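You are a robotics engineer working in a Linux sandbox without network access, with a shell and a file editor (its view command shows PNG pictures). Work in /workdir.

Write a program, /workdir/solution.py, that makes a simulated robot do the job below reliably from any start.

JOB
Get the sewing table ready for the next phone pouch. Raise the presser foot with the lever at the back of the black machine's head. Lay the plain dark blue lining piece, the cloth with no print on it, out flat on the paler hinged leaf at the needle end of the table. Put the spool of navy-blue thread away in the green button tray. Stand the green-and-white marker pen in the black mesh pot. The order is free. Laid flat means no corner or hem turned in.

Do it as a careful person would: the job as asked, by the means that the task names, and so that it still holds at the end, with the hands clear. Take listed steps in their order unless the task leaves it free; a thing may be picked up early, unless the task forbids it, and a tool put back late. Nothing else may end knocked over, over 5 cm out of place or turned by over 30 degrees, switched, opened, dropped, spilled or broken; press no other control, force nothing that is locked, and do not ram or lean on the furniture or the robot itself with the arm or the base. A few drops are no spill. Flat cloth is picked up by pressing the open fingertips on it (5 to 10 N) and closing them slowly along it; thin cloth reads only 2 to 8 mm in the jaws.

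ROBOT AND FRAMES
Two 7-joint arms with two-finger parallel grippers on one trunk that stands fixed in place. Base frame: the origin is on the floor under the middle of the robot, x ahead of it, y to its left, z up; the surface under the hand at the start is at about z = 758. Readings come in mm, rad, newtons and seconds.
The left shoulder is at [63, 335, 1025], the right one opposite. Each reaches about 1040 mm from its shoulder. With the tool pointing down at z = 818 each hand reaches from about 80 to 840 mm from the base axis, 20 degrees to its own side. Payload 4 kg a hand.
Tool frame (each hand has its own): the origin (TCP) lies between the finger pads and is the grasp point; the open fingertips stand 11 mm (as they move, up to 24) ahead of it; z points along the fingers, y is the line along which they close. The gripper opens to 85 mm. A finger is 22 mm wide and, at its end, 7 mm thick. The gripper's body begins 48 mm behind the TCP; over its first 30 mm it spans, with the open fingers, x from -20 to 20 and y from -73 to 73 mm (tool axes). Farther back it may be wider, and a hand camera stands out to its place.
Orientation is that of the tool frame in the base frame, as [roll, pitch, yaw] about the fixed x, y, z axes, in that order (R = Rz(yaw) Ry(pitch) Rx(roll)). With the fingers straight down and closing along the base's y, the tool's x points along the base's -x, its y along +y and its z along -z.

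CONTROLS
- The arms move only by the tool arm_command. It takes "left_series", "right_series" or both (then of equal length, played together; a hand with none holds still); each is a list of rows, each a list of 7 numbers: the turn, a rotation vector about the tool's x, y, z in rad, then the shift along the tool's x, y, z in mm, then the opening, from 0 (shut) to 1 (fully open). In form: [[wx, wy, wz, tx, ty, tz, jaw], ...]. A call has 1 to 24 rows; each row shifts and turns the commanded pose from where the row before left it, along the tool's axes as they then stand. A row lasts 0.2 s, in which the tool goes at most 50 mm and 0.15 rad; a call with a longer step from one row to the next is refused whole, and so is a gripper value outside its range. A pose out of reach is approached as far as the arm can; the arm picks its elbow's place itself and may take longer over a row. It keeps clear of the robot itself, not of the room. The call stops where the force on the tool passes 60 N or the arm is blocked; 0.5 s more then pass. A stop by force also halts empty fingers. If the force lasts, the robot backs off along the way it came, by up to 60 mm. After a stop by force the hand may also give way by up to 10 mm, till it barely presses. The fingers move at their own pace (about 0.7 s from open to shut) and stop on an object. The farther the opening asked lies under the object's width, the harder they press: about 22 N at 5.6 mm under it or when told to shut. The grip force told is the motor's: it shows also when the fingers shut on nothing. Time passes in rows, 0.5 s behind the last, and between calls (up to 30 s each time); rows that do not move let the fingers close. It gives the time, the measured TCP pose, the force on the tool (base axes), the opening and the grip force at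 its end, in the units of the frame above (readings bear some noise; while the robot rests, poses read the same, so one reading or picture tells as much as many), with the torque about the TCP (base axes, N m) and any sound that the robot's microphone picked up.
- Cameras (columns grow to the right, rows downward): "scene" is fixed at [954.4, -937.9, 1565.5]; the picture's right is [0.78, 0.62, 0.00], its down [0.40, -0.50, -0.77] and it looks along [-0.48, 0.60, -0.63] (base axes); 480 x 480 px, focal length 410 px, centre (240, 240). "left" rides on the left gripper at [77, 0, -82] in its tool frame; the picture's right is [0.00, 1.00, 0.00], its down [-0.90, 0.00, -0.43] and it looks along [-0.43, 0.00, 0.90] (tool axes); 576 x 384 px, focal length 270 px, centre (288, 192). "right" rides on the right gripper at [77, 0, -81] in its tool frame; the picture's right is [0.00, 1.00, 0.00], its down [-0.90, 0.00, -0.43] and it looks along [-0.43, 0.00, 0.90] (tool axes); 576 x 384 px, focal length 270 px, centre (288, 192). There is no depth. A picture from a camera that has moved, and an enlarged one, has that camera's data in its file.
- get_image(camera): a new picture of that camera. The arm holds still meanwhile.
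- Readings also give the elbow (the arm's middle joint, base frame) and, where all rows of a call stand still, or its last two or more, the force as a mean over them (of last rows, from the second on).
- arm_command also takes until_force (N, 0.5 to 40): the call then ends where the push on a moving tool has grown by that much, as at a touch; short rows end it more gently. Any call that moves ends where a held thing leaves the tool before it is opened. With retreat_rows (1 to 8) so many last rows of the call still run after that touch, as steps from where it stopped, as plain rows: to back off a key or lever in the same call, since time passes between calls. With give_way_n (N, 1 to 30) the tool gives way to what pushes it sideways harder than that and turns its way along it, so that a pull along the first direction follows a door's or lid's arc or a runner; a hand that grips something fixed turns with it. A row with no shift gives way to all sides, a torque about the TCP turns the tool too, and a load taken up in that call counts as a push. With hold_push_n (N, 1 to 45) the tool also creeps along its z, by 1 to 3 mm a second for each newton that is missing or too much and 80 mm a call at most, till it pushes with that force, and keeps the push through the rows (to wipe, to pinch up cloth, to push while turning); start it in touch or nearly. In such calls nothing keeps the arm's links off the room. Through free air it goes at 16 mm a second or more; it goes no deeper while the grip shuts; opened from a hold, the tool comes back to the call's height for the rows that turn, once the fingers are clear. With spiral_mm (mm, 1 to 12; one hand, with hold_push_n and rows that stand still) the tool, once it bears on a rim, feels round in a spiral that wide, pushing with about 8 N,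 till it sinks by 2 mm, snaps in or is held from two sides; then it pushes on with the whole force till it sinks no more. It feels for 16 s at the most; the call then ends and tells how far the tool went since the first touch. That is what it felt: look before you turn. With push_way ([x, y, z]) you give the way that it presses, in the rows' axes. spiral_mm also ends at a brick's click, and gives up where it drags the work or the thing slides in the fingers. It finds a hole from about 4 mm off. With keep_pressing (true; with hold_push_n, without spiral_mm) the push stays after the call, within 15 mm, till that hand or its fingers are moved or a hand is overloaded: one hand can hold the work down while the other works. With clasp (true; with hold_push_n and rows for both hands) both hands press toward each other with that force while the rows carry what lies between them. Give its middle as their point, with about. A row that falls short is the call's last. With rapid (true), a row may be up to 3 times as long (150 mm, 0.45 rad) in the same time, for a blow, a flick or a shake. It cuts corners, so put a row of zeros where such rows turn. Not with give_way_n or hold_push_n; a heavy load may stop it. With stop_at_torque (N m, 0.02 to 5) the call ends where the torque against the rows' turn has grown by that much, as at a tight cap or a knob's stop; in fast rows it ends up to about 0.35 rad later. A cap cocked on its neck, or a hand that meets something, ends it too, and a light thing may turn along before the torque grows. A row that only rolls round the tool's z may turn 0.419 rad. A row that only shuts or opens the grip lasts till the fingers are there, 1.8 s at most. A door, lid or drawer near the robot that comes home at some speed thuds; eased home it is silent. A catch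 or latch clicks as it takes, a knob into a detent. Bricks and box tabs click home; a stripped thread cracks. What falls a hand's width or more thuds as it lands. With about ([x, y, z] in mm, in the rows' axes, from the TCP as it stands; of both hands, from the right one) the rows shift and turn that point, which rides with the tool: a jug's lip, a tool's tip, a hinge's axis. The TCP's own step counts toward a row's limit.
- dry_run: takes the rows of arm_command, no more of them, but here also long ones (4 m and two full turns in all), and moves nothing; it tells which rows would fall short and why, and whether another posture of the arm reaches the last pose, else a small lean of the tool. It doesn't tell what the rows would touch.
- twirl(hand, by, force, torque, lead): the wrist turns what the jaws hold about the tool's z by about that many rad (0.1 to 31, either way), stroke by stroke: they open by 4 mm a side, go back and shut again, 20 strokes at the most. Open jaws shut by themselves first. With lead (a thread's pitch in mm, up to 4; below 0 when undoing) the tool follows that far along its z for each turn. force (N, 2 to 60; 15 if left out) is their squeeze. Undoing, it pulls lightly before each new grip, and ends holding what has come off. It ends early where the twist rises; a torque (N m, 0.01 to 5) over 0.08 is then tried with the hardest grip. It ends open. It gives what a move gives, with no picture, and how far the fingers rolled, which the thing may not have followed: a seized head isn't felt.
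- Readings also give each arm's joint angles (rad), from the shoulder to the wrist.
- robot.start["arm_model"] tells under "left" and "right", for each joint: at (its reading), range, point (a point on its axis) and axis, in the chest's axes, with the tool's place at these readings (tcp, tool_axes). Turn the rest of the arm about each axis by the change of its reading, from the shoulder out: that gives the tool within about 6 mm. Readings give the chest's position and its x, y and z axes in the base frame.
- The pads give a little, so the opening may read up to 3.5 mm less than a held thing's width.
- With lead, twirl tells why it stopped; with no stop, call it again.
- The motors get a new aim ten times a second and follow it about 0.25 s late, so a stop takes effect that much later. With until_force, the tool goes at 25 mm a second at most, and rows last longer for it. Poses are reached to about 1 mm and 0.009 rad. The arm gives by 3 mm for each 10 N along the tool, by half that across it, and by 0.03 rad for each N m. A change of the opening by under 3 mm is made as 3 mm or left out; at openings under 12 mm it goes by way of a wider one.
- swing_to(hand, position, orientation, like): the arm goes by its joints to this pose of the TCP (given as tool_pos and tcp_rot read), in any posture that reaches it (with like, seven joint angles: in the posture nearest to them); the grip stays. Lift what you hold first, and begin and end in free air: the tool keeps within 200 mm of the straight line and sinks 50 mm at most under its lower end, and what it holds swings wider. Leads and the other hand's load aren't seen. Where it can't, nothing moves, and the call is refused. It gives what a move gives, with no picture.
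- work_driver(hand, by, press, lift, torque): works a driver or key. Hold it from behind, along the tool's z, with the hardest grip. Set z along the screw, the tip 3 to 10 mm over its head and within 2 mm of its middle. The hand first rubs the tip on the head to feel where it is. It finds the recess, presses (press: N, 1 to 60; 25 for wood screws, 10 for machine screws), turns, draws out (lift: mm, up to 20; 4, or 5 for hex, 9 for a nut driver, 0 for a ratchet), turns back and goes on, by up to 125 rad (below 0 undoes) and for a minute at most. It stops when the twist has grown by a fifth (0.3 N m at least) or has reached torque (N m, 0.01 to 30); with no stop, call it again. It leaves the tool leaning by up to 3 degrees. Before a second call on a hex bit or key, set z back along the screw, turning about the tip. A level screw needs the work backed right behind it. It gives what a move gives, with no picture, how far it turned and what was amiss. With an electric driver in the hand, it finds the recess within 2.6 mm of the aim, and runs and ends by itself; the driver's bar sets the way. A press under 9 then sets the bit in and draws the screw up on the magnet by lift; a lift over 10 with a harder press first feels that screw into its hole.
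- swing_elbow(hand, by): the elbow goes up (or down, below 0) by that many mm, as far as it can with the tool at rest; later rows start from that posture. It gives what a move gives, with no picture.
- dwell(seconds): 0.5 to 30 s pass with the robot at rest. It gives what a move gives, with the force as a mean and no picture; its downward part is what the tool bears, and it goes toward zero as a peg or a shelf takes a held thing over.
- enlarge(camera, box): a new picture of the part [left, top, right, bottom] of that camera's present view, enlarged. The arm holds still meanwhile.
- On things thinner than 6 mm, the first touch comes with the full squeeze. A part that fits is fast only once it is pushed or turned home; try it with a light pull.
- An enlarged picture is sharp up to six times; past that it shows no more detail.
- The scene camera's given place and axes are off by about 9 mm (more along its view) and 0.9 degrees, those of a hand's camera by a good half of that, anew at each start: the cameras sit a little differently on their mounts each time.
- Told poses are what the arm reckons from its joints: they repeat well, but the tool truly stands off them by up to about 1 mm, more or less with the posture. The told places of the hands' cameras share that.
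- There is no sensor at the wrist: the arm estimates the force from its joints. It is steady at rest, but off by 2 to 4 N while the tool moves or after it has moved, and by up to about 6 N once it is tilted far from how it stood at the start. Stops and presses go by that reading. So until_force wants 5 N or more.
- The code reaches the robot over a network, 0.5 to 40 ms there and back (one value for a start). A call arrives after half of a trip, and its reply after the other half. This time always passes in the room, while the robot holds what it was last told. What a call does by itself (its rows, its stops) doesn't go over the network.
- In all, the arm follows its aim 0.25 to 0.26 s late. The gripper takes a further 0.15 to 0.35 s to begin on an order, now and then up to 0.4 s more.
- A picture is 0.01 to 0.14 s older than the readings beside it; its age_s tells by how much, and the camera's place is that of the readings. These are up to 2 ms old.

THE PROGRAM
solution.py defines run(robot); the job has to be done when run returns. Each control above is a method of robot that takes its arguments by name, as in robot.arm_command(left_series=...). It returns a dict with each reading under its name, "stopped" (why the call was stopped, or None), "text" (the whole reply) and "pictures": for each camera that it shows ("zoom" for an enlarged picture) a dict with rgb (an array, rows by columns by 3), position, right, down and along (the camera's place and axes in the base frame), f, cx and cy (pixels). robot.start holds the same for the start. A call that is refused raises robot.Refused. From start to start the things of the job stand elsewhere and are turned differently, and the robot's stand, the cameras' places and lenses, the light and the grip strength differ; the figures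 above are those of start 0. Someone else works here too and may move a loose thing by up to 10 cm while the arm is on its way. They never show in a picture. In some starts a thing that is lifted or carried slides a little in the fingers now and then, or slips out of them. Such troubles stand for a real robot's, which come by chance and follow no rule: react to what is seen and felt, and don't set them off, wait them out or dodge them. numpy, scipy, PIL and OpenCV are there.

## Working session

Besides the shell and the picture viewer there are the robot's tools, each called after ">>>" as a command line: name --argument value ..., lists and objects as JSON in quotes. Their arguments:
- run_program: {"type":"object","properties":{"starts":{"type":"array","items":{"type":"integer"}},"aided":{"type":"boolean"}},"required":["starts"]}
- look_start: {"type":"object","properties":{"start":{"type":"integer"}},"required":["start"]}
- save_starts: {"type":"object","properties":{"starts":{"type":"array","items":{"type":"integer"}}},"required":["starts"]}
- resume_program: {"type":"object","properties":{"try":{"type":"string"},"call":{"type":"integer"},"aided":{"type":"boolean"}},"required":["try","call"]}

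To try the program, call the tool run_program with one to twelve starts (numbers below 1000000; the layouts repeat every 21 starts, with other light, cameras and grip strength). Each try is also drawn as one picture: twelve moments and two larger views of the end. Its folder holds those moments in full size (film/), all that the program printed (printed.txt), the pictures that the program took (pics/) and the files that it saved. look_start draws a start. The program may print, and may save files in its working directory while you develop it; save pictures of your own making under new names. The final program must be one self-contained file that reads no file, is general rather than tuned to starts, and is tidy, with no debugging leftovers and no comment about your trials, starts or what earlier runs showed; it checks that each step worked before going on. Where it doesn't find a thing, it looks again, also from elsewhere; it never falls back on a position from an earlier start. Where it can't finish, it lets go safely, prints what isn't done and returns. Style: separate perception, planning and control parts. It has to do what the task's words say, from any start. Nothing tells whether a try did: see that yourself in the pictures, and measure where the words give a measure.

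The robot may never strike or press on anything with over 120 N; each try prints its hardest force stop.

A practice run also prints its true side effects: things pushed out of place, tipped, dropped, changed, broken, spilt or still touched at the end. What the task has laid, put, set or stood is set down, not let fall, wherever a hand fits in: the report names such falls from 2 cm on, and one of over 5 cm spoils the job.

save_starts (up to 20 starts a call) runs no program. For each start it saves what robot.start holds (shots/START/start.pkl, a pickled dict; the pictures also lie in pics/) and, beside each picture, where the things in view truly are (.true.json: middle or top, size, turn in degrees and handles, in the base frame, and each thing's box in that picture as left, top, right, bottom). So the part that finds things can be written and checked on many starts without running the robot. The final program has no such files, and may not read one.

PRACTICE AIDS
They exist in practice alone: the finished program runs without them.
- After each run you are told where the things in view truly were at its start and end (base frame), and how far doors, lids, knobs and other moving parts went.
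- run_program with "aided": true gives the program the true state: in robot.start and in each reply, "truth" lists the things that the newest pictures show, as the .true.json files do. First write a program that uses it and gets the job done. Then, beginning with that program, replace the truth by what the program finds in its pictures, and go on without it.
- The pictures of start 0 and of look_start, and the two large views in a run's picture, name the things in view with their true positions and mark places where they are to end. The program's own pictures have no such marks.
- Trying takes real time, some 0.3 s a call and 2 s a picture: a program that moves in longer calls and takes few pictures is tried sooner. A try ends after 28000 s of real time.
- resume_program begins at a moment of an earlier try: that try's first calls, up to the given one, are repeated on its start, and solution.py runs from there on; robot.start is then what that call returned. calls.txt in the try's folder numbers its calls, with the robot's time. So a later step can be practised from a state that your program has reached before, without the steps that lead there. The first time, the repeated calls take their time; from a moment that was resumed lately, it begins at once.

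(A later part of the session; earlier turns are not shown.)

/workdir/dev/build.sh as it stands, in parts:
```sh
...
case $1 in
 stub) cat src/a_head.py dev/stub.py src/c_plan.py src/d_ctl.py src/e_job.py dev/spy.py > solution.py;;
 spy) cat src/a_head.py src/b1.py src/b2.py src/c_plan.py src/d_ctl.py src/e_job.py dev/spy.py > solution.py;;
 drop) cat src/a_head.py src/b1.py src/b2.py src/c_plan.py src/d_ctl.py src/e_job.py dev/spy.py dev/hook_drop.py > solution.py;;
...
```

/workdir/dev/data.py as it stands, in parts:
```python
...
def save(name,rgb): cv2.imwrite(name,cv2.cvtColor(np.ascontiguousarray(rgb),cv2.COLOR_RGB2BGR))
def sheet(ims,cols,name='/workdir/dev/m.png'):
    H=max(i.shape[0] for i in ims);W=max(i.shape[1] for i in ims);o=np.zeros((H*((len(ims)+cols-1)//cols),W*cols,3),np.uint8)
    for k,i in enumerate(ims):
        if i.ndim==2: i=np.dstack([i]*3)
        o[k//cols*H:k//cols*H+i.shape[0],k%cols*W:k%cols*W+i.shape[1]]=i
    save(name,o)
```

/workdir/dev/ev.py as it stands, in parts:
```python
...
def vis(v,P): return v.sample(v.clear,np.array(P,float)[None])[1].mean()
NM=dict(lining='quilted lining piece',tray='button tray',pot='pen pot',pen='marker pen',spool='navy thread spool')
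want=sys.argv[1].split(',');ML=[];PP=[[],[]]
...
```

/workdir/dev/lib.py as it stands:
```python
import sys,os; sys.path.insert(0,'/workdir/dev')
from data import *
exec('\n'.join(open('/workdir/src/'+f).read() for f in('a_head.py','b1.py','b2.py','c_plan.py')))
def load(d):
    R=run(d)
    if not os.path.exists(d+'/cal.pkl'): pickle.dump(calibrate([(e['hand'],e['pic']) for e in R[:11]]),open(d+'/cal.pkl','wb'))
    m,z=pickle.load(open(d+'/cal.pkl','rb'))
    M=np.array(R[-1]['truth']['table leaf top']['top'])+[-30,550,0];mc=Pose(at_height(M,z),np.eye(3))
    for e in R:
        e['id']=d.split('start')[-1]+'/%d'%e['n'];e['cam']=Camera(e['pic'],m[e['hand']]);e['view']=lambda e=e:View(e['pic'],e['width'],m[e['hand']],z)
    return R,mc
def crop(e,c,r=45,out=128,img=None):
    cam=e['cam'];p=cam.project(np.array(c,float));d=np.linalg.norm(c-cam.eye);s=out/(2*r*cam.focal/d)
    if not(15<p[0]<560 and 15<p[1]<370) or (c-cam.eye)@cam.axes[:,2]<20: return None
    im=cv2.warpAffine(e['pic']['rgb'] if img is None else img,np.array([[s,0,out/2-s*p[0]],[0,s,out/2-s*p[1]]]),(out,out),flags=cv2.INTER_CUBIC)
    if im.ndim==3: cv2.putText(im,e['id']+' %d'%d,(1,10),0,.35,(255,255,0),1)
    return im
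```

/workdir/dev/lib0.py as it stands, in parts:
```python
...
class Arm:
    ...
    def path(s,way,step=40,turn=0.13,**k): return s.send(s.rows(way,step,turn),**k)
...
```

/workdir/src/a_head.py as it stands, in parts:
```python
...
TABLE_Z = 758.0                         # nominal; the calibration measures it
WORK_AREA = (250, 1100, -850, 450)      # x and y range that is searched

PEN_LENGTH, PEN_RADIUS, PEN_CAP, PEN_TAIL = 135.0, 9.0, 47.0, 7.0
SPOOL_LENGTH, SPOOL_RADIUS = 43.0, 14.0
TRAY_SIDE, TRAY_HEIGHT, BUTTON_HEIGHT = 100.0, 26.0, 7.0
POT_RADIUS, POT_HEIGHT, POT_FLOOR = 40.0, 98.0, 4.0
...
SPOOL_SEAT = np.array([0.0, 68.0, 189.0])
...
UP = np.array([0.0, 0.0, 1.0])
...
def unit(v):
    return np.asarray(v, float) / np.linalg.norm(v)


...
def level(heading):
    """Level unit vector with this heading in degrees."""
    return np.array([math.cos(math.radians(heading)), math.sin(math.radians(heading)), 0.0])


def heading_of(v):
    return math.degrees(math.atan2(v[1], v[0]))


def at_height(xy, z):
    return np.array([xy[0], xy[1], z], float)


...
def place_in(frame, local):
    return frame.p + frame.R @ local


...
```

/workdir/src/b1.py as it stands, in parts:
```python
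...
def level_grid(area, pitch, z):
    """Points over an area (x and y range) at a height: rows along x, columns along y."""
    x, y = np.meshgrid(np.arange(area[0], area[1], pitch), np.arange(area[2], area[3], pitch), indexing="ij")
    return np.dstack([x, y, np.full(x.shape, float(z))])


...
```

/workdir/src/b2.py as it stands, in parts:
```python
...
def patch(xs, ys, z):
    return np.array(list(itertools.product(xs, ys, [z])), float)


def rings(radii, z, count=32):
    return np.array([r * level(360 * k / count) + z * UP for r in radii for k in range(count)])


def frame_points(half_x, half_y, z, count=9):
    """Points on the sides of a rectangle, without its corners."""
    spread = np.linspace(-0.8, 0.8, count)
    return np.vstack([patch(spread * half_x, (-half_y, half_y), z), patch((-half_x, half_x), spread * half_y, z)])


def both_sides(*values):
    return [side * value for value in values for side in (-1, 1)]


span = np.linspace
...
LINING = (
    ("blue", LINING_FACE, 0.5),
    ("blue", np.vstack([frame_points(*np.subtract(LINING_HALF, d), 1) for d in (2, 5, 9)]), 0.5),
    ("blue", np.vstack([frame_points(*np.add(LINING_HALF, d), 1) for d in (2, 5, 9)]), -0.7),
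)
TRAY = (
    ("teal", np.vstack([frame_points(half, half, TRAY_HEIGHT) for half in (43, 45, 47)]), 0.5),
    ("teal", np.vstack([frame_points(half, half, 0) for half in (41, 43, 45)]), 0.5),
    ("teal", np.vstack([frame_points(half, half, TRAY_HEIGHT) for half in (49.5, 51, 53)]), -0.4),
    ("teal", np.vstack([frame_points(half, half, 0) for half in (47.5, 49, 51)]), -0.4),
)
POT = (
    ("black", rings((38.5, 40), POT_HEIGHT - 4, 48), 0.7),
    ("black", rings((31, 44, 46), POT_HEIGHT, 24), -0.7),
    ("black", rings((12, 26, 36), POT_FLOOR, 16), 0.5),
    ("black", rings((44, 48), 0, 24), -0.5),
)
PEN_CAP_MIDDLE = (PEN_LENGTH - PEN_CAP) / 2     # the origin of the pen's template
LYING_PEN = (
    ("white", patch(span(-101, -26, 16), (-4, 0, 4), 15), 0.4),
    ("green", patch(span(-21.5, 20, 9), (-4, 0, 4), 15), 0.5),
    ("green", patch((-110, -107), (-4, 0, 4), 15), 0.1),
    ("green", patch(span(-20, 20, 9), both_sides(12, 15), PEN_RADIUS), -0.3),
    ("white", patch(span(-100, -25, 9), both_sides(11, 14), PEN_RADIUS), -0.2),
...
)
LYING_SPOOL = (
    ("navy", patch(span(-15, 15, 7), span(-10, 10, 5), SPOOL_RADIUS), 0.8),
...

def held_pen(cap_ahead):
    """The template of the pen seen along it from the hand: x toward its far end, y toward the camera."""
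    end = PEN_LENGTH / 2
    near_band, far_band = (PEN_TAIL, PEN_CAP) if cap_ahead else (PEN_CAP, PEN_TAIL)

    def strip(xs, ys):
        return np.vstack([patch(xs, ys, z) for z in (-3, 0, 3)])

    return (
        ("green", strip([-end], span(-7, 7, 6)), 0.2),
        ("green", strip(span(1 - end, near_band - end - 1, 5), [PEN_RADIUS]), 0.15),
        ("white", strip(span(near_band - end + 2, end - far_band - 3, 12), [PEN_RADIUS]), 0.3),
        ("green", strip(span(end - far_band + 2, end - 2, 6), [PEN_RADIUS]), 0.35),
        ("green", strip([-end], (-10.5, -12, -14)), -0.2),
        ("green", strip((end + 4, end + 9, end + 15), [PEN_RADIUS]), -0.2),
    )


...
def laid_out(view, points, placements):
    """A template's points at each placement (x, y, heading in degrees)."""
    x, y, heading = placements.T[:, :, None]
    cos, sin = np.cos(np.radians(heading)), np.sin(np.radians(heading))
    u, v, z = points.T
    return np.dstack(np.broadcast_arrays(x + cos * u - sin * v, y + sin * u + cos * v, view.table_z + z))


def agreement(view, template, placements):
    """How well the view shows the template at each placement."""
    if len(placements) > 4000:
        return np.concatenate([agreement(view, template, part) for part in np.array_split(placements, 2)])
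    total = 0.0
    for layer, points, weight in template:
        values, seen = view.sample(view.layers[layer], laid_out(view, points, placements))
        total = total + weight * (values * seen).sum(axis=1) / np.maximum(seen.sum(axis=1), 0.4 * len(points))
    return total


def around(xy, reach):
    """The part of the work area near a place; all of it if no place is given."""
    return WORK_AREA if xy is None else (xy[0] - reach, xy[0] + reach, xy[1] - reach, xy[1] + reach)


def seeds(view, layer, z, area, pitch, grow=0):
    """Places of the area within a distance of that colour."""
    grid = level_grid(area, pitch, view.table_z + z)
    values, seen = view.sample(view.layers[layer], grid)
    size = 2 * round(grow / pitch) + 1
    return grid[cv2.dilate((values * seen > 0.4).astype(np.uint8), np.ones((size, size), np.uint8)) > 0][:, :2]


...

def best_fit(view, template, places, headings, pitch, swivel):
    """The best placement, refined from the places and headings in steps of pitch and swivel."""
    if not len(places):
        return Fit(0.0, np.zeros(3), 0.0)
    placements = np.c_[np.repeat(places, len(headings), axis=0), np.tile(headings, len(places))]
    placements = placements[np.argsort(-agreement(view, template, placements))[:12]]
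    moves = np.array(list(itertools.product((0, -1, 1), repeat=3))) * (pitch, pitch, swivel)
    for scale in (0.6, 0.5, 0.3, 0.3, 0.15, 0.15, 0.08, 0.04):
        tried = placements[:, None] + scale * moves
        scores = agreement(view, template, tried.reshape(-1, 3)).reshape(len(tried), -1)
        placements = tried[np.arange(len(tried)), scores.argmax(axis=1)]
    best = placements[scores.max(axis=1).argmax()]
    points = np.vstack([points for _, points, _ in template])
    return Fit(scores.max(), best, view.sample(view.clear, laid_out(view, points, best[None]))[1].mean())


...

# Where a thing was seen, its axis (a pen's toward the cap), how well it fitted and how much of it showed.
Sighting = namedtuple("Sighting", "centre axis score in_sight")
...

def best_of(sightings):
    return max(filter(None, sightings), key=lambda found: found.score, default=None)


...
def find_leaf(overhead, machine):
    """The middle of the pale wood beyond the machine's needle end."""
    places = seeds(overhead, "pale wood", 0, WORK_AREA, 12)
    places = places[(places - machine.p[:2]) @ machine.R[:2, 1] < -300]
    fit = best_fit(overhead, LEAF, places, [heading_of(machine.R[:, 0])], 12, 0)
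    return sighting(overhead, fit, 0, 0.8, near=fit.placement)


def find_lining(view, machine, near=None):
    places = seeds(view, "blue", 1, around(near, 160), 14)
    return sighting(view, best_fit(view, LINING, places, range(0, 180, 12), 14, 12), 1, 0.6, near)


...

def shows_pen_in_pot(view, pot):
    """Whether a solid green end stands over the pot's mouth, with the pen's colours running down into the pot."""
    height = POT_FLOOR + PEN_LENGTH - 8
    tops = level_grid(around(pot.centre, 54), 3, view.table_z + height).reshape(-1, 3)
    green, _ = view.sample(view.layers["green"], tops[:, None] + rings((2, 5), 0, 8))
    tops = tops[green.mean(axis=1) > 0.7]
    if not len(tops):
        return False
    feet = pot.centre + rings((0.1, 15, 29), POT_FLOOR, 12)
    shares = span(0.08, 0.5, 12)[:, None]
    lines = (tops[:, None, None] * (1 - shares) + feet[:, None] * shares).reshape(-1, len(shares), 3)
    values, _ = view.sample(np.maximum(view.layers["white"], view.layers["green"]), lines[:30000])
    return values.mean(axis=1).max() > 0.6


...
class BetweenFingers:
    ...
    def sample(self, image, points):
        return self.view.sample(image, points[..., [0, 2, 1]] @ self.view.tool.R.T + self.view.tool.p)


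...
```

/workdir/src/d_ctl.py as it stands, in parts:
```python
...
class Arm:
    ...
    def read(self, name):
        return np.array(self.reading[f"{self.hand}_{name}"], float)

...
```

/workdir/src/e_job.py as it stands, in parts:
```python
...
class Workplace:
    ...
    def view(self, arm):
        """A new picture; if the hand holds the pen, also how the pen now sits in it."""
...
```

View /workdir/dev/m.png

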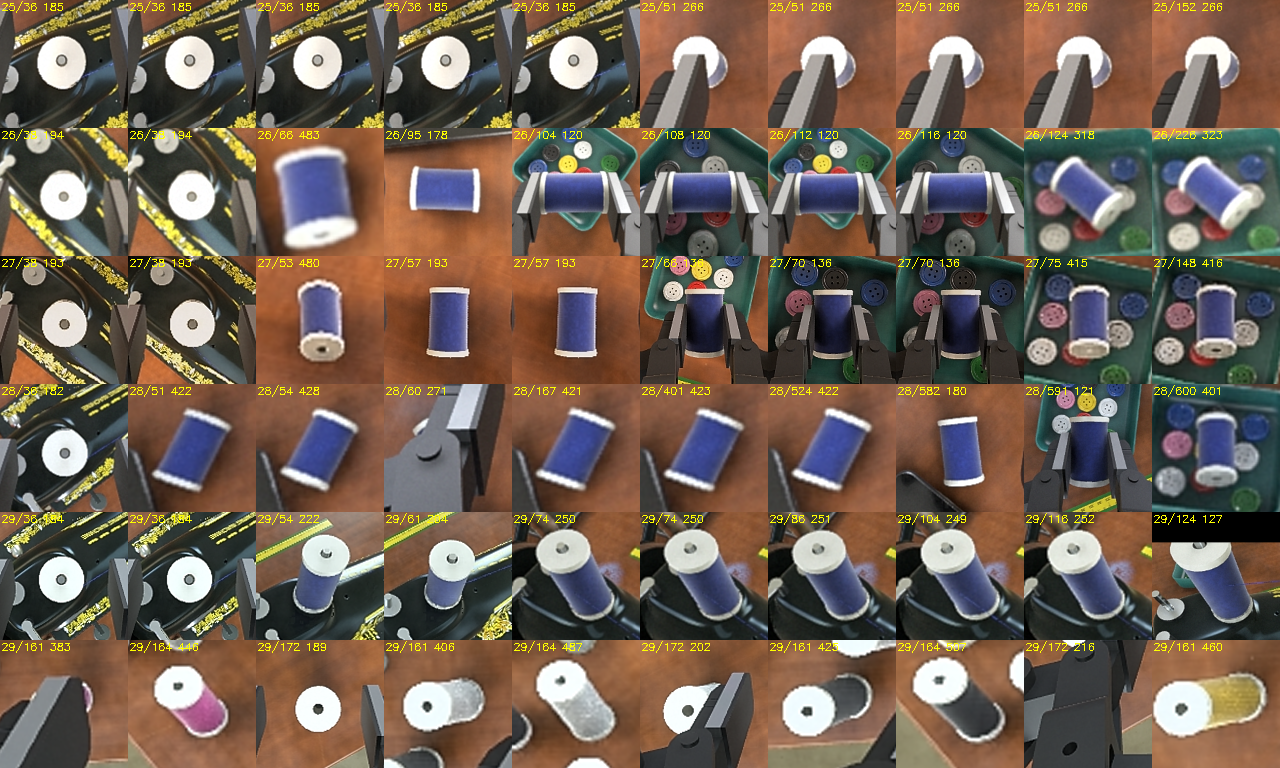

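```bash
cd /workdir && python3 - <<'E'
import sys;sys.path.insert(0,'/workdir/dev')
from lib import *
R,mc=load('runs/013_start29')
g=level_grid((200,1200,-950,850),2,758)
acc=np.zeros(g.shape);w=np.zeros(g.shape[:2])
for e in R:
    if 'tour' not in e['tag'] and 'survey' not in e['tag'] and 'find/view/' not in e['tag'] and 'find/view' not in e['tag']: continue
    v=e['view']();rgb,seen=v.sample(v.rgb,g);d=np.linalg.norm(g-v.eye,axis=2);ww=seen*((v.eye[2]-758)/d)**8/d**2*((g-v.eye)@v.axes[:,2]>10)
    acc+=rgb*ww[...,None];w+=ww
im=(acc/np.maximum(w,1e-30)[...,None]).astype(np.uint8)[::-1,::-1].copy()
for x in range(200,1200,100): cv2.putText(im,str(x),(0,int((1200-x)/2)),0,.4,(0,255,255))
for y in range(-900,850,100): cv2.putText(im,str(y),(int((850-y)/2)-12,495),0,.4,(0,255,255))
save('dev/m.png',im)
# colours
def col(e,P):
    v=e['view']();L=np.log(cv2.GaussianBlur(v.rgb.astype(np.float32),(0,0),.7)+8);r,b=L[...,0]-L[...,1],L[...,2]-L[...,1];wood=(r>.2)&(b<-.2)
    li=L[...,1]-(np.median(L[...,1][wood]) if wood.mean()>.03 else math.log(95))
    o,s=v.sample(np.dstack([r,b,li]).astype(np.float32),np.array(P,float)[None]);return o[0].mean(0) if s.min()>0 else None
C={}
for d in sorted(glob.glob('runs/01[23]_start*')+glob.glob('runs/010_start*')):
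    R,mc=load(d)
    for e in R[:60]:
        T=e['truth']
        for n in('navy thread spool','black thread spool','quilted lining piece'):
            if n not in T: continue
            c=np.array(T[n]['centre']);t=unit(e['cam'].eye-c)
            if np.linalg.norm(c-e['cam'].eye)>560: continue
            if 'spool' in n:
                if T[n]['tilt']>5 or t[2]>.9 or e['width']<33: continue
                P=[c+13*level(heading_of(t)+a)+z*UP for a in(-30,0,30) for z in(-8,0)]
            else: P=c+rings((20,),0,6)
            o=col(e,P)
            if o is not None: C.setdefault(n,[]).append(o)
for n,L in C.items(): print(n,len(L),'\n',np.percentile(L,[0,3,50,97,100],axis=0).T)
E
```

```text
quilted lining piece 164 
 [[-0.67 -0.65 -0.52 -0.27 -0.12]
 [ 0.46  0.64  0.81  0.86  0.9 ]
 [-0.72 -0.68 -0.4  -0.19  0.06]]
navy thread spool 137 
 [[-0.22 -0.18 -0.09 -0.01  0.08]
 [-0.02  0.19  0.35  0.52  0.55]
 [-0.9  -0.54 -0.16  0.24  0.39]]
black thread spool 2 
 [[-0.05 -0.05 -0.04 -0.04 -0.03]
 [ 0.03  0.03  0.03  0.03  0.03]
 [-0.45 -0.44 -0.35 -0.27 -0.26]]
```

View /workdir/dev/m.png

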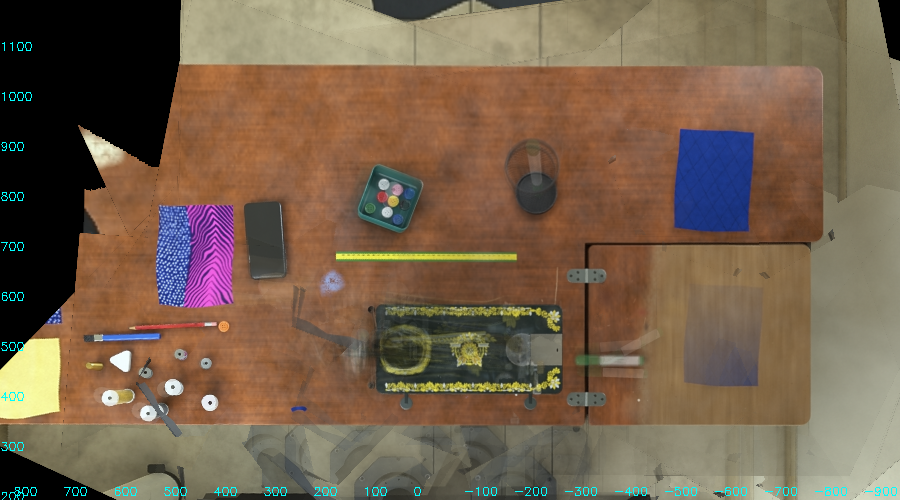

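```bash
cd /workdir && sed 's/see_through.attempt.//;s/view.picture get_image/PIC/' runs/013_start29/log.txt | awk '$1>=42 && $1<=82' | cut -c1-200; echo; sed 's/see_through.attempt.//;s/view.picture get_image/PIC/' runs/013_start28/log.txt | awk '$1>=49 && $1<=66' | cut -c1-180; echo; grep -n -B3 "attempt/clear" runs/013_start25/log.txt | tail -7 | cut -c1-200
```

```text
43 put_spool_away/set_down/bring/travel/_dropping_go l t109 [567, 39, 1044] F [2, -1, 1] w 42.4 q [0.5, 0.3, -0.1, 1.6, 0.0, 0.7, 0.0]   |spool ((500, 18, 968), 0, 63.0)
44 put_spool_away/set_down/bring/travel/_dropping_go/set_jaws l t111 [567, 39, 1044] F [2, -1, 2] w 0.0 q [0.5, 0.3, -0.1, 1.6, 0.0, 0.7, 0.0]  
45 clear/let_go/set_jaws l t114 [568, 39, 1044] F [2, -1, 2] w 39.9 q [0.5, 0.3, -0.1, 1.6, 0.0, 0.7, 0.0]  
47 clear/park/go_high/travel/_dropping_go/go l t114 [567, 39, 1090] F [0, 0, 0] w 39.9 q [0.5, 0.3, -0.1, 1.5, 0.0, 0.8, 0.0]  
48 clear/park/go_high/swing l t117 [380, 450, 1151] F [2, 1, -2] w 39.9 q [-0.4, -0.1, 0.0, 1.6, -0.0, 1.4, 0.0]  
50 spool_is_away/find/views_of/bring/travel/_dropping_go/go l t121 [627, 131, 1028] F [2, 1, 0] w 39.9 q [0.2, 0.3, -0.2, 1.9, 0.3, 0.2, -0.3]  
51 spool_is_away/find/views_of/PIC 
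53 spool_is_away/find/views_of/bring/travel/_dropping_go/go l t124 [421, 126, 1029] F [3, 2, 0] w 39.9 q [-0.4, -0.2, -0.8, 2.3, -1.0, 0.2, 1.0]  
54 spool_is_away/find/views_of/PIC 
55 put_spool_away/close_in/set_jaws l t126 [421, 125, 1029] F [3, 2, -1] w 46.0 q [-0.4, -0.1, -0.8, 2.3, -1.0, 0.2, 1.0]  
57 put_spool_away/close_in/bring/travel/_dropping_go/go l t132 [591, 12, 858] F [-1, 1, 0] w 46.0 q [0.2, 1.2, -0.5, 0.7, 0.0, 1.5, 1.9]  
58 put_spool_away/close_in/PIC 
60 put_spool_away/close_in/known/find/views_of/bring/travel/_dropping_go/go l t137 [440, 100, 1031] F [2, 0, 1] w 46.0 q [-0.3, -0.0, -0.8, 2.3, -0.6, 0.1, 0.6]  
61 put_spool_away/close_in/known/find/views_of/PIC 
62 put_spool_away/close_in/set_jaws r t138 [380, -620, 1150] F [1, 1, 0] w 61.9 q [-0.7, 0.2, 0.0, 1.4, -0.0, 1.4, 0.1]  
64 put_spool_away/close_in/bring/park/go_high/travel/_dropping_go/go l t139 [440, 101, 1090] F [1, 0, 0] w 46.0 q [-0.4, -0.2, -0.8, 2.1, -0.6, 0.4, 0.6]  
65 put_spool_away/close_in/bring/park/go_high/swing l t143 [380, 450, 1150] F [2, 1, 0] w 46.0 q [-0.5, -0.1, -0.1, 1.6, -0.0, 1.4, 0.0]  
67 spool_is_away/find/views_of/bring/travel/_dropping_go/go l t147 [629, 132, 1030] F [1, 1, -1] w 46.0 q [0.1, 0.3, -0.3, 1.9, 0.4, 0.2, -0.4]  
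68 spool_is_away/find/views_of/PIC 
70 spool_is_away/find/views_of/bring/park/go_high/travel/_dropping_go/go l t149 [628, 131, 1090] F [2, 2, 0] w 46.0 q [-0.0, 0.3, -0.4, 1.7, 0.3, 0.4, -0.2]  
71 spool_is_away/find/views_of/bring/park/go_high/swing l t153 [380, 450, 1149] F [1, -1, 0] w 46.0 q [-0.4, -0.1, -0.1, 1.6, -0.0, 1.4, 0.0]  
73 spool_is_away/find/views_of/bring/travel/_dropping_go/go r t156 [407, -145, 1029] F [0, 0, 1] w 62.4 q [-0.0, -0.2, -0.4, 2.4, -0.8, 0.2, 0.8]  
74 spool_is_away/find/views_of/PIC 
76 spool_is_away/find/views_of/bring/travel/_dropping_go/go r t159 [527, -230, 1030] F [1, 0, 0] w 62.4 q [-0.0, 0.4, 0.3, 1.7, -0.9, 1.4, 2.1]  
77 spool_is_away/find/views_of/PIC 
78 spool_is_away/find/views_of/bring/travel/can_follow right hand would fall short: row 2 (row 2: the arm would meet the robot's body; short by 102.0 mm and 0.681 rad; another posture of the arm reach
80 spool_is_away/find/views_of/bring/travel/_dropping_go/go r t165 [441, -74, 1031] F [1, 0, 0] w 62.4 q [1.7, 1.3, 2.4, 2.2, -1.5, 1.5, 0.8]  
82 clear/park/go_high/travel/_dropping_go/go r t166 [441, -75, 1090] F [1, 1, 1] w 62.4 q [1.7, 1.2, 2.5, 2.1, -1.4, 1.6, 0.8]  

50 spool_is_away/find/views_of/bring/travel/_dropping_go/go l t122 [626, 97, 1030] F [4, -1, 0] w 40.8 q [0.2, 0.3, -0.2, 1.8, 0.3, 0.2, -0.3]  
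51 spool_is_away/find/views_of/PIC 
53 spool_is_away/find/views_of/bring/travel/_dropping_go/go l t124 [595, 114, 1029] F [5, -2, 1] w 40.5 q [0.2, 0.3, -0.2, 2.0, 0.3, 0.2, -0.3]  
54 spool_is_away/find/views_of/PIC 
56 spool_is_away/find/views_of/bring/travel/_dropping_go/go l t126 [601, -34, 1030] F [3, 0, 0] w 40.5 q [1.2, 0.8, 0.6, 1.2, 0.4, 1.1, -1.4]  
57 spool_is_away/find/views_of/PIC 
59 spool_is_away/find/views_of/bring/travel/_dropping_go/go l t131 [705, 212, 926] F [3, 0, 2] w 40.5 q [-0.7, 1.2, -1.3, 1.2, 0.5, 0.9, 1.0]  
60 spool_is_away/find/views_of/PIC 
62 spool_is_away/find/tour/park/go_high/travel/_dropping_go/go l t132 [704, 212, 1091] F [3, -1, 1] w 40.5 q [-0.6, 1.0, -1.4, 0.9, 0.4, 1.3, 0.9]  
63 spool_is_away/find/tour/park/go_high/swing l t137 [380, 451, 1150] F [3, -1, 2] w 40.8 q [-0.5, -0.1, -0.1, 1.6, -0.0, 1.4, 0.0]  
64 spool_is_away/find/tour/go_high/swing r t139 [552, -506, 1097] F [0, -1, -1] w 85.2 q [-0.4, 0.2, -0.0, 1.7, -0.1, 0.8, 0.2]  
65 spool_is_away/find/PIC 
66 spool_is_away/find/tour/go_high/swing r t142 [621, -278, 1090] F [0, 1, 0] w 85.2 q [0.1, 0.2, -0.0, 1.7, -0.1, 0.7, 0.2]  

62:71 see_through/attempt/clear/park/go_high/travel/_dropping_go/go r t166 [635, -206, 1089] F [0, 0, 0] w 40.3 q [0.2, 0.3, -0.0, 1.6, -0.1, 0.7, -0.5]  
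63:72 see_through/attempt/clear/park/go_high/swing r t169 [381, -620, 1150] F [0, -1, 1] w 40.3 q [-0.7, 0.2, 0.0, 1.4, -0.0, 1.4, 0.2]  
--
79-94 see_through/attempt/stand_pen/close_in/view/picture get_image 
80-95 see_through/attempt/stand_pen/close_in/set_jaws r t206 [602, -240, 866] F [0, -2, -1] w 45.2 q [0.7, 0.6, 0.5, 1.9, 0.1, 0.3, 2.3]  
81-97 see_through/attempt/stand_pen/close_in/bring/go_high/travel/_dropping_go/go r t208 [602, -240, 1090] F [2, -1, 0] w 45.5 q [0.8, 0.3, 0.6, 1.5, 0.2, 0.9, 2.4]  
82:98 see_through/attempt/clear/park/go_high/swing r t215 [380, -621, 1151] F [-1, -1, 1] w 45.5 q [-0.7, 0.2, 0.0, 1.4, -0.0, 1.4, 0.2]  
```

```bash
cd /workdir && cp -r src src_v1 && python3 - <<'E'
def sub(f,a,b):
    s=open(f).read();assert s.count(a)==1,(f,a,s.count(a));open(f,'w').write(s.replace(a,b))
def between(f,a,b,new):
    s=open(f).read();i=s.index(a);j=s.index(b,i);open(f,'w').write(s[:i]+new+s[j:])
P='src/b2.py'
sub('src/a_head.py','WORK_AREA = (250, 1100, -850, 450) ','WORK_AREA = (250, 1100, -850, 750) ')
between(P,'LYING_SPOOL = (','def held_pen(','''SPOOL_END = SPOOL_LENGTH / 2
# The spool's frame has its origin in the middle, z toward the nearer end and x toward the camera.
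SPOOL = (
    ("navy", np.vstack([arc(13, 45, z) for z in span(-15, 13, 6)]), 0.6),
    ("white", rings((7, 11.5), SPOOL_END - 1, 12), 0.4),
    ("white", np.vstack([arc(SPOOL_RADIUS, 60, z) for z in both_sides(SPOOL_END - 1.2)]), 0.2),
    ("navy", np.vstack([patch([0], both_sides(16.5, 19), z) for z in span(-16, 16, 5)]), -0.35),
    ("navy", np.vstack([arc(SPOOL_RADIUS + d, 60, -SPOOL_END - d) for d in (1, 3)]), -0.2),
    ("white", np.vstack([arc(-SPOOL_RADIUS - d, 80, SPOOL_END + d) for d in (2.5, 4)]), -0.25),
)
SPOOL_END_ON = (
    ("white", rings((6, 9, 12, 13), SPOOL_END, 16), 1.0),
    ("white", rings((15, 16, 18), SPOOL_END, 16), -0.8),
)


''')
sub(P,'''def frame_points(''','''def arc(radius, degrees, z):
    """Points on a circle, up to that angle on both sides of the x axis."""
    return np.array([radius * level(angle) + z * UP for angle in np.linspace(-degrees, degrees, 5)])


def frame_points(''')
between(P,'def agreement(','def around(','''def spool_layout(height, upright):
    """The counterpart of laid_out for the round spool, with its middle at that height."""
    def lay(view, points, placements):
        x, y, heading = placements.T
        centres = np.c_[x, y, np.full(len(x), view.table_z + height)]
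        axes = np.c_[np.cos(np.radians(heading)), np.sin(np.radians(heading)), 0 * x] * (not upright) + UP * upright
        toward = view.eye - centres
        axes = axes * np.copysign(1, (axes * toward).sum(axis=1, keepdims=True))
        sides = np.cross(axes, toward)
        sides /= np.linalg.norm(sides, axis=1, keepdims=True) + 1e-9
        return centres[:, None] + points @ np.stack([np.cross(sides, axes), sides, axes], axis=1)
    return lay


def agreement(view, template, placements, lay=laid_out):
    """How well the view shows the template at each placement."""
    if len(placements) > 4000:
        return np.concatenate([agreement(view, template, part, lay) for part in np.array_split(placements, 2)])
    total = 0.0
    for layer, points, weight in template:
        values, seen = view.sample(view.layers[layer], lay(view, points, placements))
        total = total + weight * (values * seen).sum(axis=1) / np.maximum(seen.sum(axis=1), 0.4 * len(points))
    return total


''')
between(P,'def around(','def seeds(','''def around(place, reach):
    return place[0] - reach, place[0] + reach, place[1] - reach, place[1] + reach


def search_area(expected, reach=160):
    """The surroundings of an earlier sighting; without one, the whole work area."""
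    return WORK_AREA if expected is None else around(expected.centre, reach)


''')
sub(P,'def best_fit(view, template, places, headings, pitch, swivel):','def best_fit(view, template, places, headings, pitch, swivel, lay=laid_out):')
sub(P,'-agreement(view, template, placements))[:12]','-agreement(view, template, placements, lay))[:12]')
sub(P,'tried.reshape(-1, 3)).reshape','tried.reshape(-1, 3), lay).reshape')
sub(P,'view.sample(view.clear, laid_out(view, points, best[None]))','view.sample(view.clear, lay(view, points, best[None]))')
between(P,'# Where a thing was seen, its axis','def best_of(','''# Where a thing was seen, its axis (a pen's toward the cap) and how well it fitted; 0 marks a mere expectation.
Sighting = namedtuple("Sighting", "centre axis score")


def sighting(view, fit, z, least, expected, upright=False):
    """The fit as a sighting, if it is good enough; a thing that was not expected there has to show whole."""
    if fit.score < least or fit.in_sight < (0.4 if expected else 0.9):
        return None
    return Sighting(at_height(fit.placement, view.table_z + z), UP if upright else level(fit.placement[2]), fit.score)


''')
sub(P,'sighting(overhead, fit, 0, 0.8, near=fit.placement)','sighting(overhead, fit, 0, 0.8, expected=True)')
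between(P,'def find_lining(','def shows_pen_in_pot(','''def find_lining(view, machine, expected=None):
    places = seeds(view, "blue", 1, search_area(expected), 14)
    return sighting(view, best_fit(view, LINING, places, range(0, 180, 12), 14, 12), 1, 0.6, expected)


def find_tray(view, machine, expected=None):
    places = seeds(view, "teal", TRAY_HEIGHT, search_area(expected), 6)
    return sighting(view, best_fit(view, TRAY, places, range(0, 90, 10), 6, 10), 0, 0.35, expected, upright=True)


def find_pot(view, machine, expected=None):
    places = seeds(view, "black", POT_FLOOR, search_area(expected), 3, grow=40 if expected else 0)
    return sighting(view, best_fit(view, POT, places, [0], 3, 0), 0, 0.42, expected, upright=True)


def find_pen(view, machine, expected=None):
    """A pen that lies on the table."""
    places = seeds(view, "green", PEN_RADIUS, search_area(expected, 210), 5)
    cap = sighting(view, best_fit(view, LYING_PEN, places, range(0, 360, 8), 5, 8), PEN_RADIUS, 0.52, expected)
    return cap and cap._replace(centre=cap.centre - PEN_CAP_MIDDLE * cap.axis)


def find_spool(view, machine, expected=None):
    """The navy spool: on the machine's pin, or standing or lying lower down."""
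    def search(template, least, area, height, upright, layer="navy"):
        places, headings = seeds(view, layer, height, area, 4, grow=8), [0] if upright else range(0, 180, 15)
        fit = best_fit(view, template, places, headings, 4, 0 if upright else 15, spool_layout(height, upright))
        return sighting(view, fit, height, least, expected, upright)

    if expected and expected.score > 0 and unit(view.eye - expected.centre) @ expected.axis > 0.93:
        # From above all spools look alike, so this one has to be just where it was seen from the side.
        return search(SPOOL_END_ON, 0.55, search_area(expected, 12), expected.centre[2] - view.table_z, True, "white")
    return best_of([
        search(SPOOL, 0.75, around(place_in(machine, SPOOL_SEAT), 8), SPOOL_SEAT[2] + SPOOL_END, True),
        search(SPOOL, 0.75, search_area(expected), BUTTON_HEIGHT / 2 + SPOOL_END, True),
        search(SPOOL, 0.75, search_area(expected), SPOOL_RADIUS, False)])


''')
E
cat > dev/evs.py <<'E'
import sys,time;sys.path.insert(0,'/workdir/dev')
from lib import *
_s=sighting
def sighting_(view,fit,z,least,expected,upright=False): return _s(view,fit,z,.05,expected,upright)
import lib;lib.sighting=sighting_
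from multiprocessing import Pool
def one(d):
    R,mc=load(d);out=[]
    for e in R:
        t=e['truth'].get('navy thread spool')
        if t is None: continue
        c=np.array(t['centre']);cam=e['cam']
        if e['width']<50 and np.linalg.norm(c-cam.tool.p)<35: continue
        v=e['view']();t0=time.process_time();s=find_spool(v,mc);dt=time.process_time()-t0
        ax=UP if t['tilt']<45 or t['tilt']>135 else level(t['yaw'])
        off=np.degrees(np.arccos(abs(unit(cam.eye-c)[2]))) if ax is UP else 90
        vis=v.sample(v.clear,(c+np.vstack([rings((22,),z,8) for z in(-22,0,22)]))[None])[1].min()>0 and np.linalg.norm(c-cam.eye)<600 and off>22
        err=999 if s is None else np.linalg.norm((s.centre-c))
        ok=s is not None and err<14 and (s.axis[2]>.5)==(ax is UP)
        kind='pin' if c[2]>900 else ('stand' if ax is UP else 'lie')
        out.append((e['id'],kind,vis,ok,0 if s is None else round(s.score,2),round(err,1),dt,None if s is None else s.centre.round(),e['file']))
    return out
if __name__=='__main__':
    L=sum(Pool(4).map(one,sys.argv[1:]),[]);pickle.dump(L,open('/workdir/dev/evs.pkl','wb'))
    print('n',len(L),'cpu',np.percentile([l[6] for l in L],[50,100]))
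    for k in('pin','stand','lie'):
        V=[l for l in L if l[1]==k and l[2]];ok=[l for l in V if l[3]]
        print(k,len(V),len(ok),'score',np.percentile([l[4] for l in ok],[0,3,10,50]),'err',np.percentile([l[5] for l in ok],[50,90,100]),'low',[(l[0],l[4],l[3]) for l in sorted(V,key=lambda l:l[4]*l[3])[:6]])
    print('false',*[f'{l[0]}:{l[4]}:{int(l[5])}' for l in sorted([l for l in L if not l[3]],key=lambda l:-l[4])[:16]])
E
nproc; time OMP_NUM_THREADS=1 python3 dev/evs.py runs/013_start* runs/012_start* runs/011_start*
```

```text
2
n 783 cpu [0.1  0.37]
pin 64 59 score [0.65 0.78 0.92 1.1 ] err [1.4  3.54 6.6 ] low [('24/16', np.float32(0.49), np.False_), ('25/0', np.float32(0.97), np.False_), ('27/16', 0, False), ('17/14', np.float32(0.91), np.False_), ('17/16', np.float32(0.48), np.False_), ('27/0', np.float32(0.65), np.True_)]
stand 57 55 score [0.73 0.78 0.84 1.06] err [5.1  7.02 8.2 ] low [('17/59', np.float32(1.08), np.False_), ('17/66', np.float32(1.0), np.False_), ('19/53', np.float32(0.73), np.True_), ('19/102', np.float32(0.76), np.True_), ('21/53', np.float32(0.79), np.True_), ('21/103', np.float32(0.8), np.True_)]
lie 41 39 score [0.85 0.88 0.95 1.1 ] err [ 7.   11.38 12.4 ] low [('27/109', np.float32(0.96), np.False_), ('27/116', np.float32(0.89), np.False_), ('27/86', np.float32(0.85), np.True_), ('27/79', np.float32(0.87), np.True_), ('26/182', np.float32(0.91), np.True_), ('26/197', np.float32(0.94), np.True_)]
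false 17/59:1.0800000429153442:34 27/9:1.0199999809265137:346 21/7:1.0199999809265137:332 17/66:1.0:44 25/0:0.9700000286102295:218 27/109:0.9599999785423279:25 25/16:0.9100000262260437:237 17/14:0.9100000262260437:224 18/61:0.9100000262260437:94 25/65:0.8999999761581421:18 27/116:0.8899999856948853:28 18/68:0.8899999856948853:117 22/105:0.8899999856948853:15 13/60:0.8799999952316284:62 22/83:0.8799999952316284:15 13/67:0.8700000047683716:60
real	0m52.533s
user	1m40.109s
sys	0m1.535s
```

```bash
cd /workdir && cat > dev/showfalse.py <<'E'
import sys;sys.path.insert(0,'/workdir/dev')
from lib import *
L=pickle.load(open('dev/evs.pkl','rb'));B=sorted([l for l in L if not l[3] and l[7] is not None],key=lambda l:-l[4])[:int(sys.argv[1])]
C={};ims=[]
for l in B:
    d='/'.join(l[8].split('/')[:2])
    if d not in C: C[d]=load(d)
    e=[e for e in C[d][0] if e['file']==l[8]][0];im=crop(e,l[7],55)
    if im is None: im=np.zeros((128,128,3),np.uint8)
    cv2.putText(im,'%.2f z%d e%d'%(l[4],l[7][2],l[5]),(1,122),0,.38,(255,255,0),1);ims.append(im)
sheet(ims,10)
E
python3 dev/showfalse.py 40
```

```text
(no output)
```

View /workdir/dev/m.png

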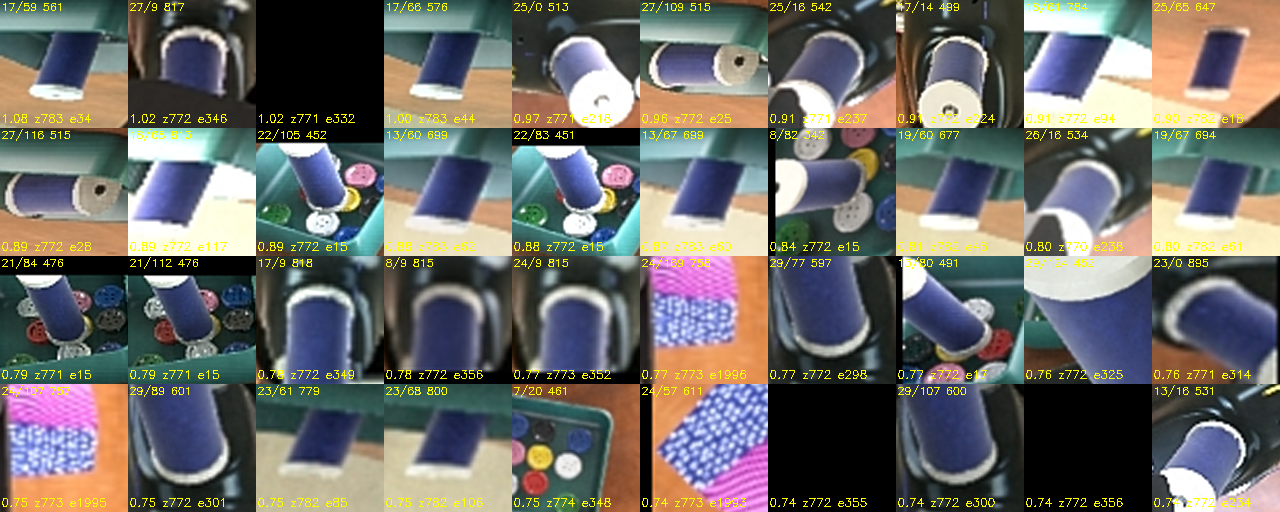

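```bash
cd /workdir && python3 - <<'E'
def sub(f,a,b):
    s=open(f).read();assert s.count(a)==1,(f,a,s.count(a));open(f,'w').write(s.replace(a,b))
def between(f,a,b,new):
    s=open(f).read();i=s.index(a);j=s.index(b,i);open(f,'w').write(s[:i]+new+s[j:])
P='src/b2.py'
sub(P,'''SPOOL = (
    ("navy", np.vstack([arc(13, 45, z) for z in span(-15, 13, 6)]), 0.6),
''','''SPOOL = (
    ("navy", np.vstack([arc(13, 45, z) for z in span(-15, 13, 6)]), 0.6),
    ("white", np.vstack([arc(13, 45, z) for z in span(-13, 7, 5)]), -0.4),
''')
between(P,'def find_spool(','def shows_pen_in_pot(','''def fit_spool(view, template, places, height, upright, least, expected):
    headings, swivel = ([0], 0) if upright else (range(0, 180, 15), 15)
    fit = best_fit(view, template, places, headings, 4, swivel, spool_layout(height, upright))
    return sighting(view, fit, height, least, expected, upright)


def find_spool(view, machine, expected=None):
    """The navy spool: on the machine's pin, or standing or lying lower down."""
    if expected and expected.score > 0 and unit(view.eye - expected.centre) @ expected.axis > 0.93:
        # From above all spools look alike, so this one has to be just where it was seen from the side.
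        height = expected.centre[2] - view.table_z
        places = seeds(view, "white", height + SPOOL_END, search_area(expected, 14), 4)
        return fit_spool(view, SPOOL_END_ON, places, height, True, 0.55, expected)
    pin = place_in(machine, SPOOL_SEAT) + SPOOL_END * UP
    places = seeds(view, "navy", SPOOL_RADIUS, search_area(expected), 4, grow=12)
    rays = np.c_[places, np.full(len(places), view.table_z + SPOOL_RADIUS)] - view.eye
    lengths = np.linalg.norm(rays, axis=1)
    past_pin = np.linalg.norm(np.cross(rays, pin - view.eye), axis=1) / lengths > 35
    places = places[past_pin & (lengths < 650) & (-rays[:, 2] > 0.6 * lengths)]
    return best_of([fit_spool(view, SPOOL, pin[None, :2], pin[2] - view.table_z, True, 0.75, expected),
                    fit_spool(view, SPOOL, places, BUTTON_HEIGHT / 2 + SPOOL_END, True, 0.78, expected),
                    fit_spool(view, SPOOL, places, SPOOL_RADIUS, False, 0.78, expected)])


''')
sub('dev/evs.py',"np.linalg.norm(c-cam.eye)<600 and off>22","np.linalg.norm(c-cam.eye)<600 and off>22 and unit(cam.eye-c)[2]>.62")
sub('dev/evs.py',"round(s.score,2)","round(float(s.score),2)")
sub('dev/evs.py',"(l[0],l[4],l[3])","(l[0],l[4],bool(l[3]))")
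sub('dev/evs.py',"Pool(4)","Pool(2)")
E
time OMP_NUM_THREADS=1 python3 dev/evs.py runs/013_start* runs/012_start* runs/011_start* runs/010_start*; python3 dev/showfalse.py 30
```

```text
n 960 cpu [0.11 0.31]
pin 91 90 score [0.46 0.57 0.67 0.98] err [1.55 3.66 6.7 ] low [('27/0', 0.46, False), ('17/16', 0.46, True), ('10/18', 0.54, True), ('24/16', 0.55, True), ('17/0', 0.58, True), ('7/16', 0.58, True)]
stand 55 55 score [0.72 0.77 0.83 1.05] err [5.5  6.86 8.1 ] low [('19/53', 0.72, True), ('19/102', 0.74, True), ('21/53', 0.79, True), ('21/103', 0.8, True), ('8/53', 0.83, True), ('8/133', 0.83, True)]
lie 38 37 score [0.83 0.84 0.93 1.1 ] err [ 6.5  10.92 12.1 ] low [('7/72', 0, False), ('26/210', 0.83, True), ('26/147', 0.84, True), ('26/182', 0.9, True), ('26/173', 0.92, True), ('26/197', 0.93, True)]
false 14/81:0.88:16 22/105:0.82:15 22/83:0.79:17 8/82:0.77:15 7/20:0.75:348 10/5:0.75:346 7/20:0.75:348 24/57:0.7:1993 24/82:0.69:1864 18/82:0.69:482 23/20:0.69:481 26/79:0.67:468 28/20:0.66:350 10/0:0.66:344 16/20:0.66:404 20/77:0.66:16
real	1m3.643s
user	2m2.607s
sys	0m0.474s
```

View /workdir/dev/m.png

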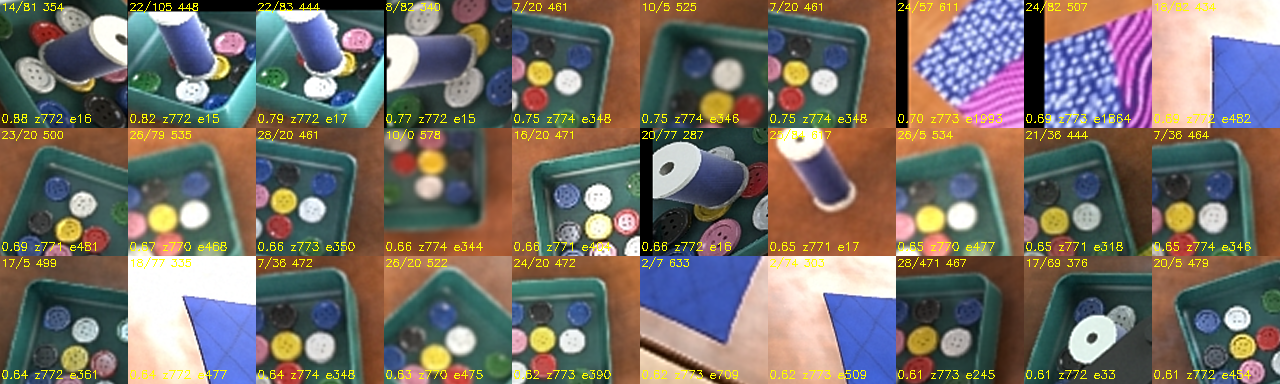

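```bash
cd /workdir && python3 - <<'E'
def sub(f,a,b):
    s=open(f).read();assert s.count(a)==1,(f,a,s.count(a));open(f,'w').write(s.replace(a,b))
P='src/b2.py'
sub(P,'''    ("navy", np.vstack([arc(13, 45, z) for z in span(-15, 13, 6)]), 0.6),
''','''    ("navy", np.vstack([arc(13, 55, z) for z in span(-16, 14, 6)]), 0.6),
''')
sub(P,'''    ("white", rings((7, 11.5), SPOOL_END - 1, 12), 0.4),
''','''    ("white", rings((8, 12), SPOOL_END - 1, 12), 0.4),
''')
E
cat > dev/comp.py <<'E'
import sys;sys.path.insert(0,'/workdir/dev')
from lib import *
import lib
from multiprocessing import Pool
def one(d):
    R,mc=load(d);out=[]
    for e in R:
        t=e['truth'].get('navy thread spool')
        if t is None: continue
        c=np.array(t['centre']);cam=e['cam']
        if e['width']<50 and np.linalg.norm(c-cam.tool.p)<35: continue
        v=e['view']();got=[]
        def fs(view,template,places,height,upright,least,expected):
            h,sw=([0],0) if upright else (range(0,180,15),15);lay=spool_layout(height,upright)
            f=best_fit(view,template,places,h,4,sw,lay)
            if f.score>.45 and f.in_sight>.9: got.append((f,height,upright,[agreement(view,[(l,p,1)],f.placement[None],lay)[0] for l,p,w in template]))
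        lib.fit_spool=fs;find_spool(v,mc)
        up=t['tilt']<45 or t['tilt']>135;off=np.degrees(np.arccos(abs(unit(cam.eye-c)[2]))) if up else 90
        for f,h,u,comp in got:
            err=np.linalg.norm(at_height(f.placement,v.table_z+h)-c)
            out.append(('true' if err<14 and u==up else 'near' if err<50 else 'false',h>100,off,f.score,comp,e['id']))
    return out
L=sum(Pool(2).map(one,sys.argv[1:]),[]);pickle.dump(L,open('/workdir/dev/comp.pkl','wb'))
E
OMP_NUM_THREADS=1 python3 dev/comp.py runs/013_start* runs/012_start* runs/011_start* runs/010_start*; python3 - <<'E'
import pickle,numpy as np
np.set_printoptions(precision=2,suppress=True,linewidth=200)
L=pickle.load(open('/workdir/dev/comp.pkl','rb'))
T=np.array([[l[3],*l[4]] for l in L if l[0]=='true' and not l[1] and l[2]>26]);F=sorted([l for l in L if l[0]=='false'],key=lambda l:-l[3])
print(len(T));print(np.percentile(T,[0,5,50,95,100],axis=0))
for l in F[:14]: print(l[5],l[1],round(l[3],2),np.array(l[4]))
for l in sorted([l for l in L if l[0]=='true' and l[1] and l[2]>22],key=lambda l:l[3])[:6]: print('pin',l[5],round(l[2]),round(l[3],2),np.array(l[4]))
print('false pin',[round(float(l[3]),2) for l in F if l[1]])
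E
```

```text
112
[[0.67 0.25 0.   0.43 0.25 0.   0.   0.  ]
 [0.74 0.45 0.   0.73 0.52 0.   0.   0.  ]
 [0.97 0.79 0.01 1.   0.8  0.   0.   0.  ]
 [1.18 0.99 0.07 1.   1.   0.17 0.2  0.16]
 [1.19 1.   0.31 1.   1.   0.22 0.25 0.21]]
7/20 False 0.68 [0.44 0.   0.85 0.4  0.   0.   0.01]
7/20 False 0.68 [0.44 0.   0.85 0.39 0.   0.   0.  ]
24/57 False 0.68 [0.91 0.09 0.32 0.28 0.01 0.   0.06]
10/5 False 0.67 [0.42 0.   0.88 0.32 0.   0.   0.  ]
18/82 False 0.65 [0.89 0.03 0.96 0.66 0.42 0.48 0.59]
23/20 False 0.63 [0.39 0.   0.82 0.33 0.   0.   0.  ]
10/14 False 0.62 [0.39 0.   0.8  0.32 0.   0.   0.  ]
28/20 False 0.61 [0.32 0.   0.84 0.39 0.   0.   0.01]
26/79 False 0.61 [0.35 0.   0.83 0.32 0.   0.   0.  ]
21/0 False 0.6 [0.34 0.01 0.82 0.34 0.   0.   0.  ]
7/36 False 0.59 [0.39 0.   0.75 0.3  0.   0.   0.  ]
2/7 False 0.59 [0.93 0.   0.74 0.28 0.28 0.76 0.25]
26/5 False 0.59 [0.33 0.   0.83 0.33 0.   0.   0.  ]
18/77 False 0.59 [0.89 0.01 0.98 0.64 0.3  0.6  0.94]
pin 17/16 23 0.46 [0.02 0.32 1.   0.86 0.   0.   0.  ]
pin 10/18 29 0.5 [0.24 0.6  1.   0.99 0.   0.   0.  ]
pin 7/16 23 0.52 [0.32 0.64 1.   0.93 0.   0.   0.  ]
pin 7/16 23 0.52 [0.32 0.64 1.   0.93 0.   0.   0.  ]
pin 24/16 22 0.52 [0.14 0.24 1.   0.68 0.   0.   0.  ]
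pin 17/0 27 0.55 [0.17 0.34 0.99 0.91 0.   0.   0.  ]
false pin []
```

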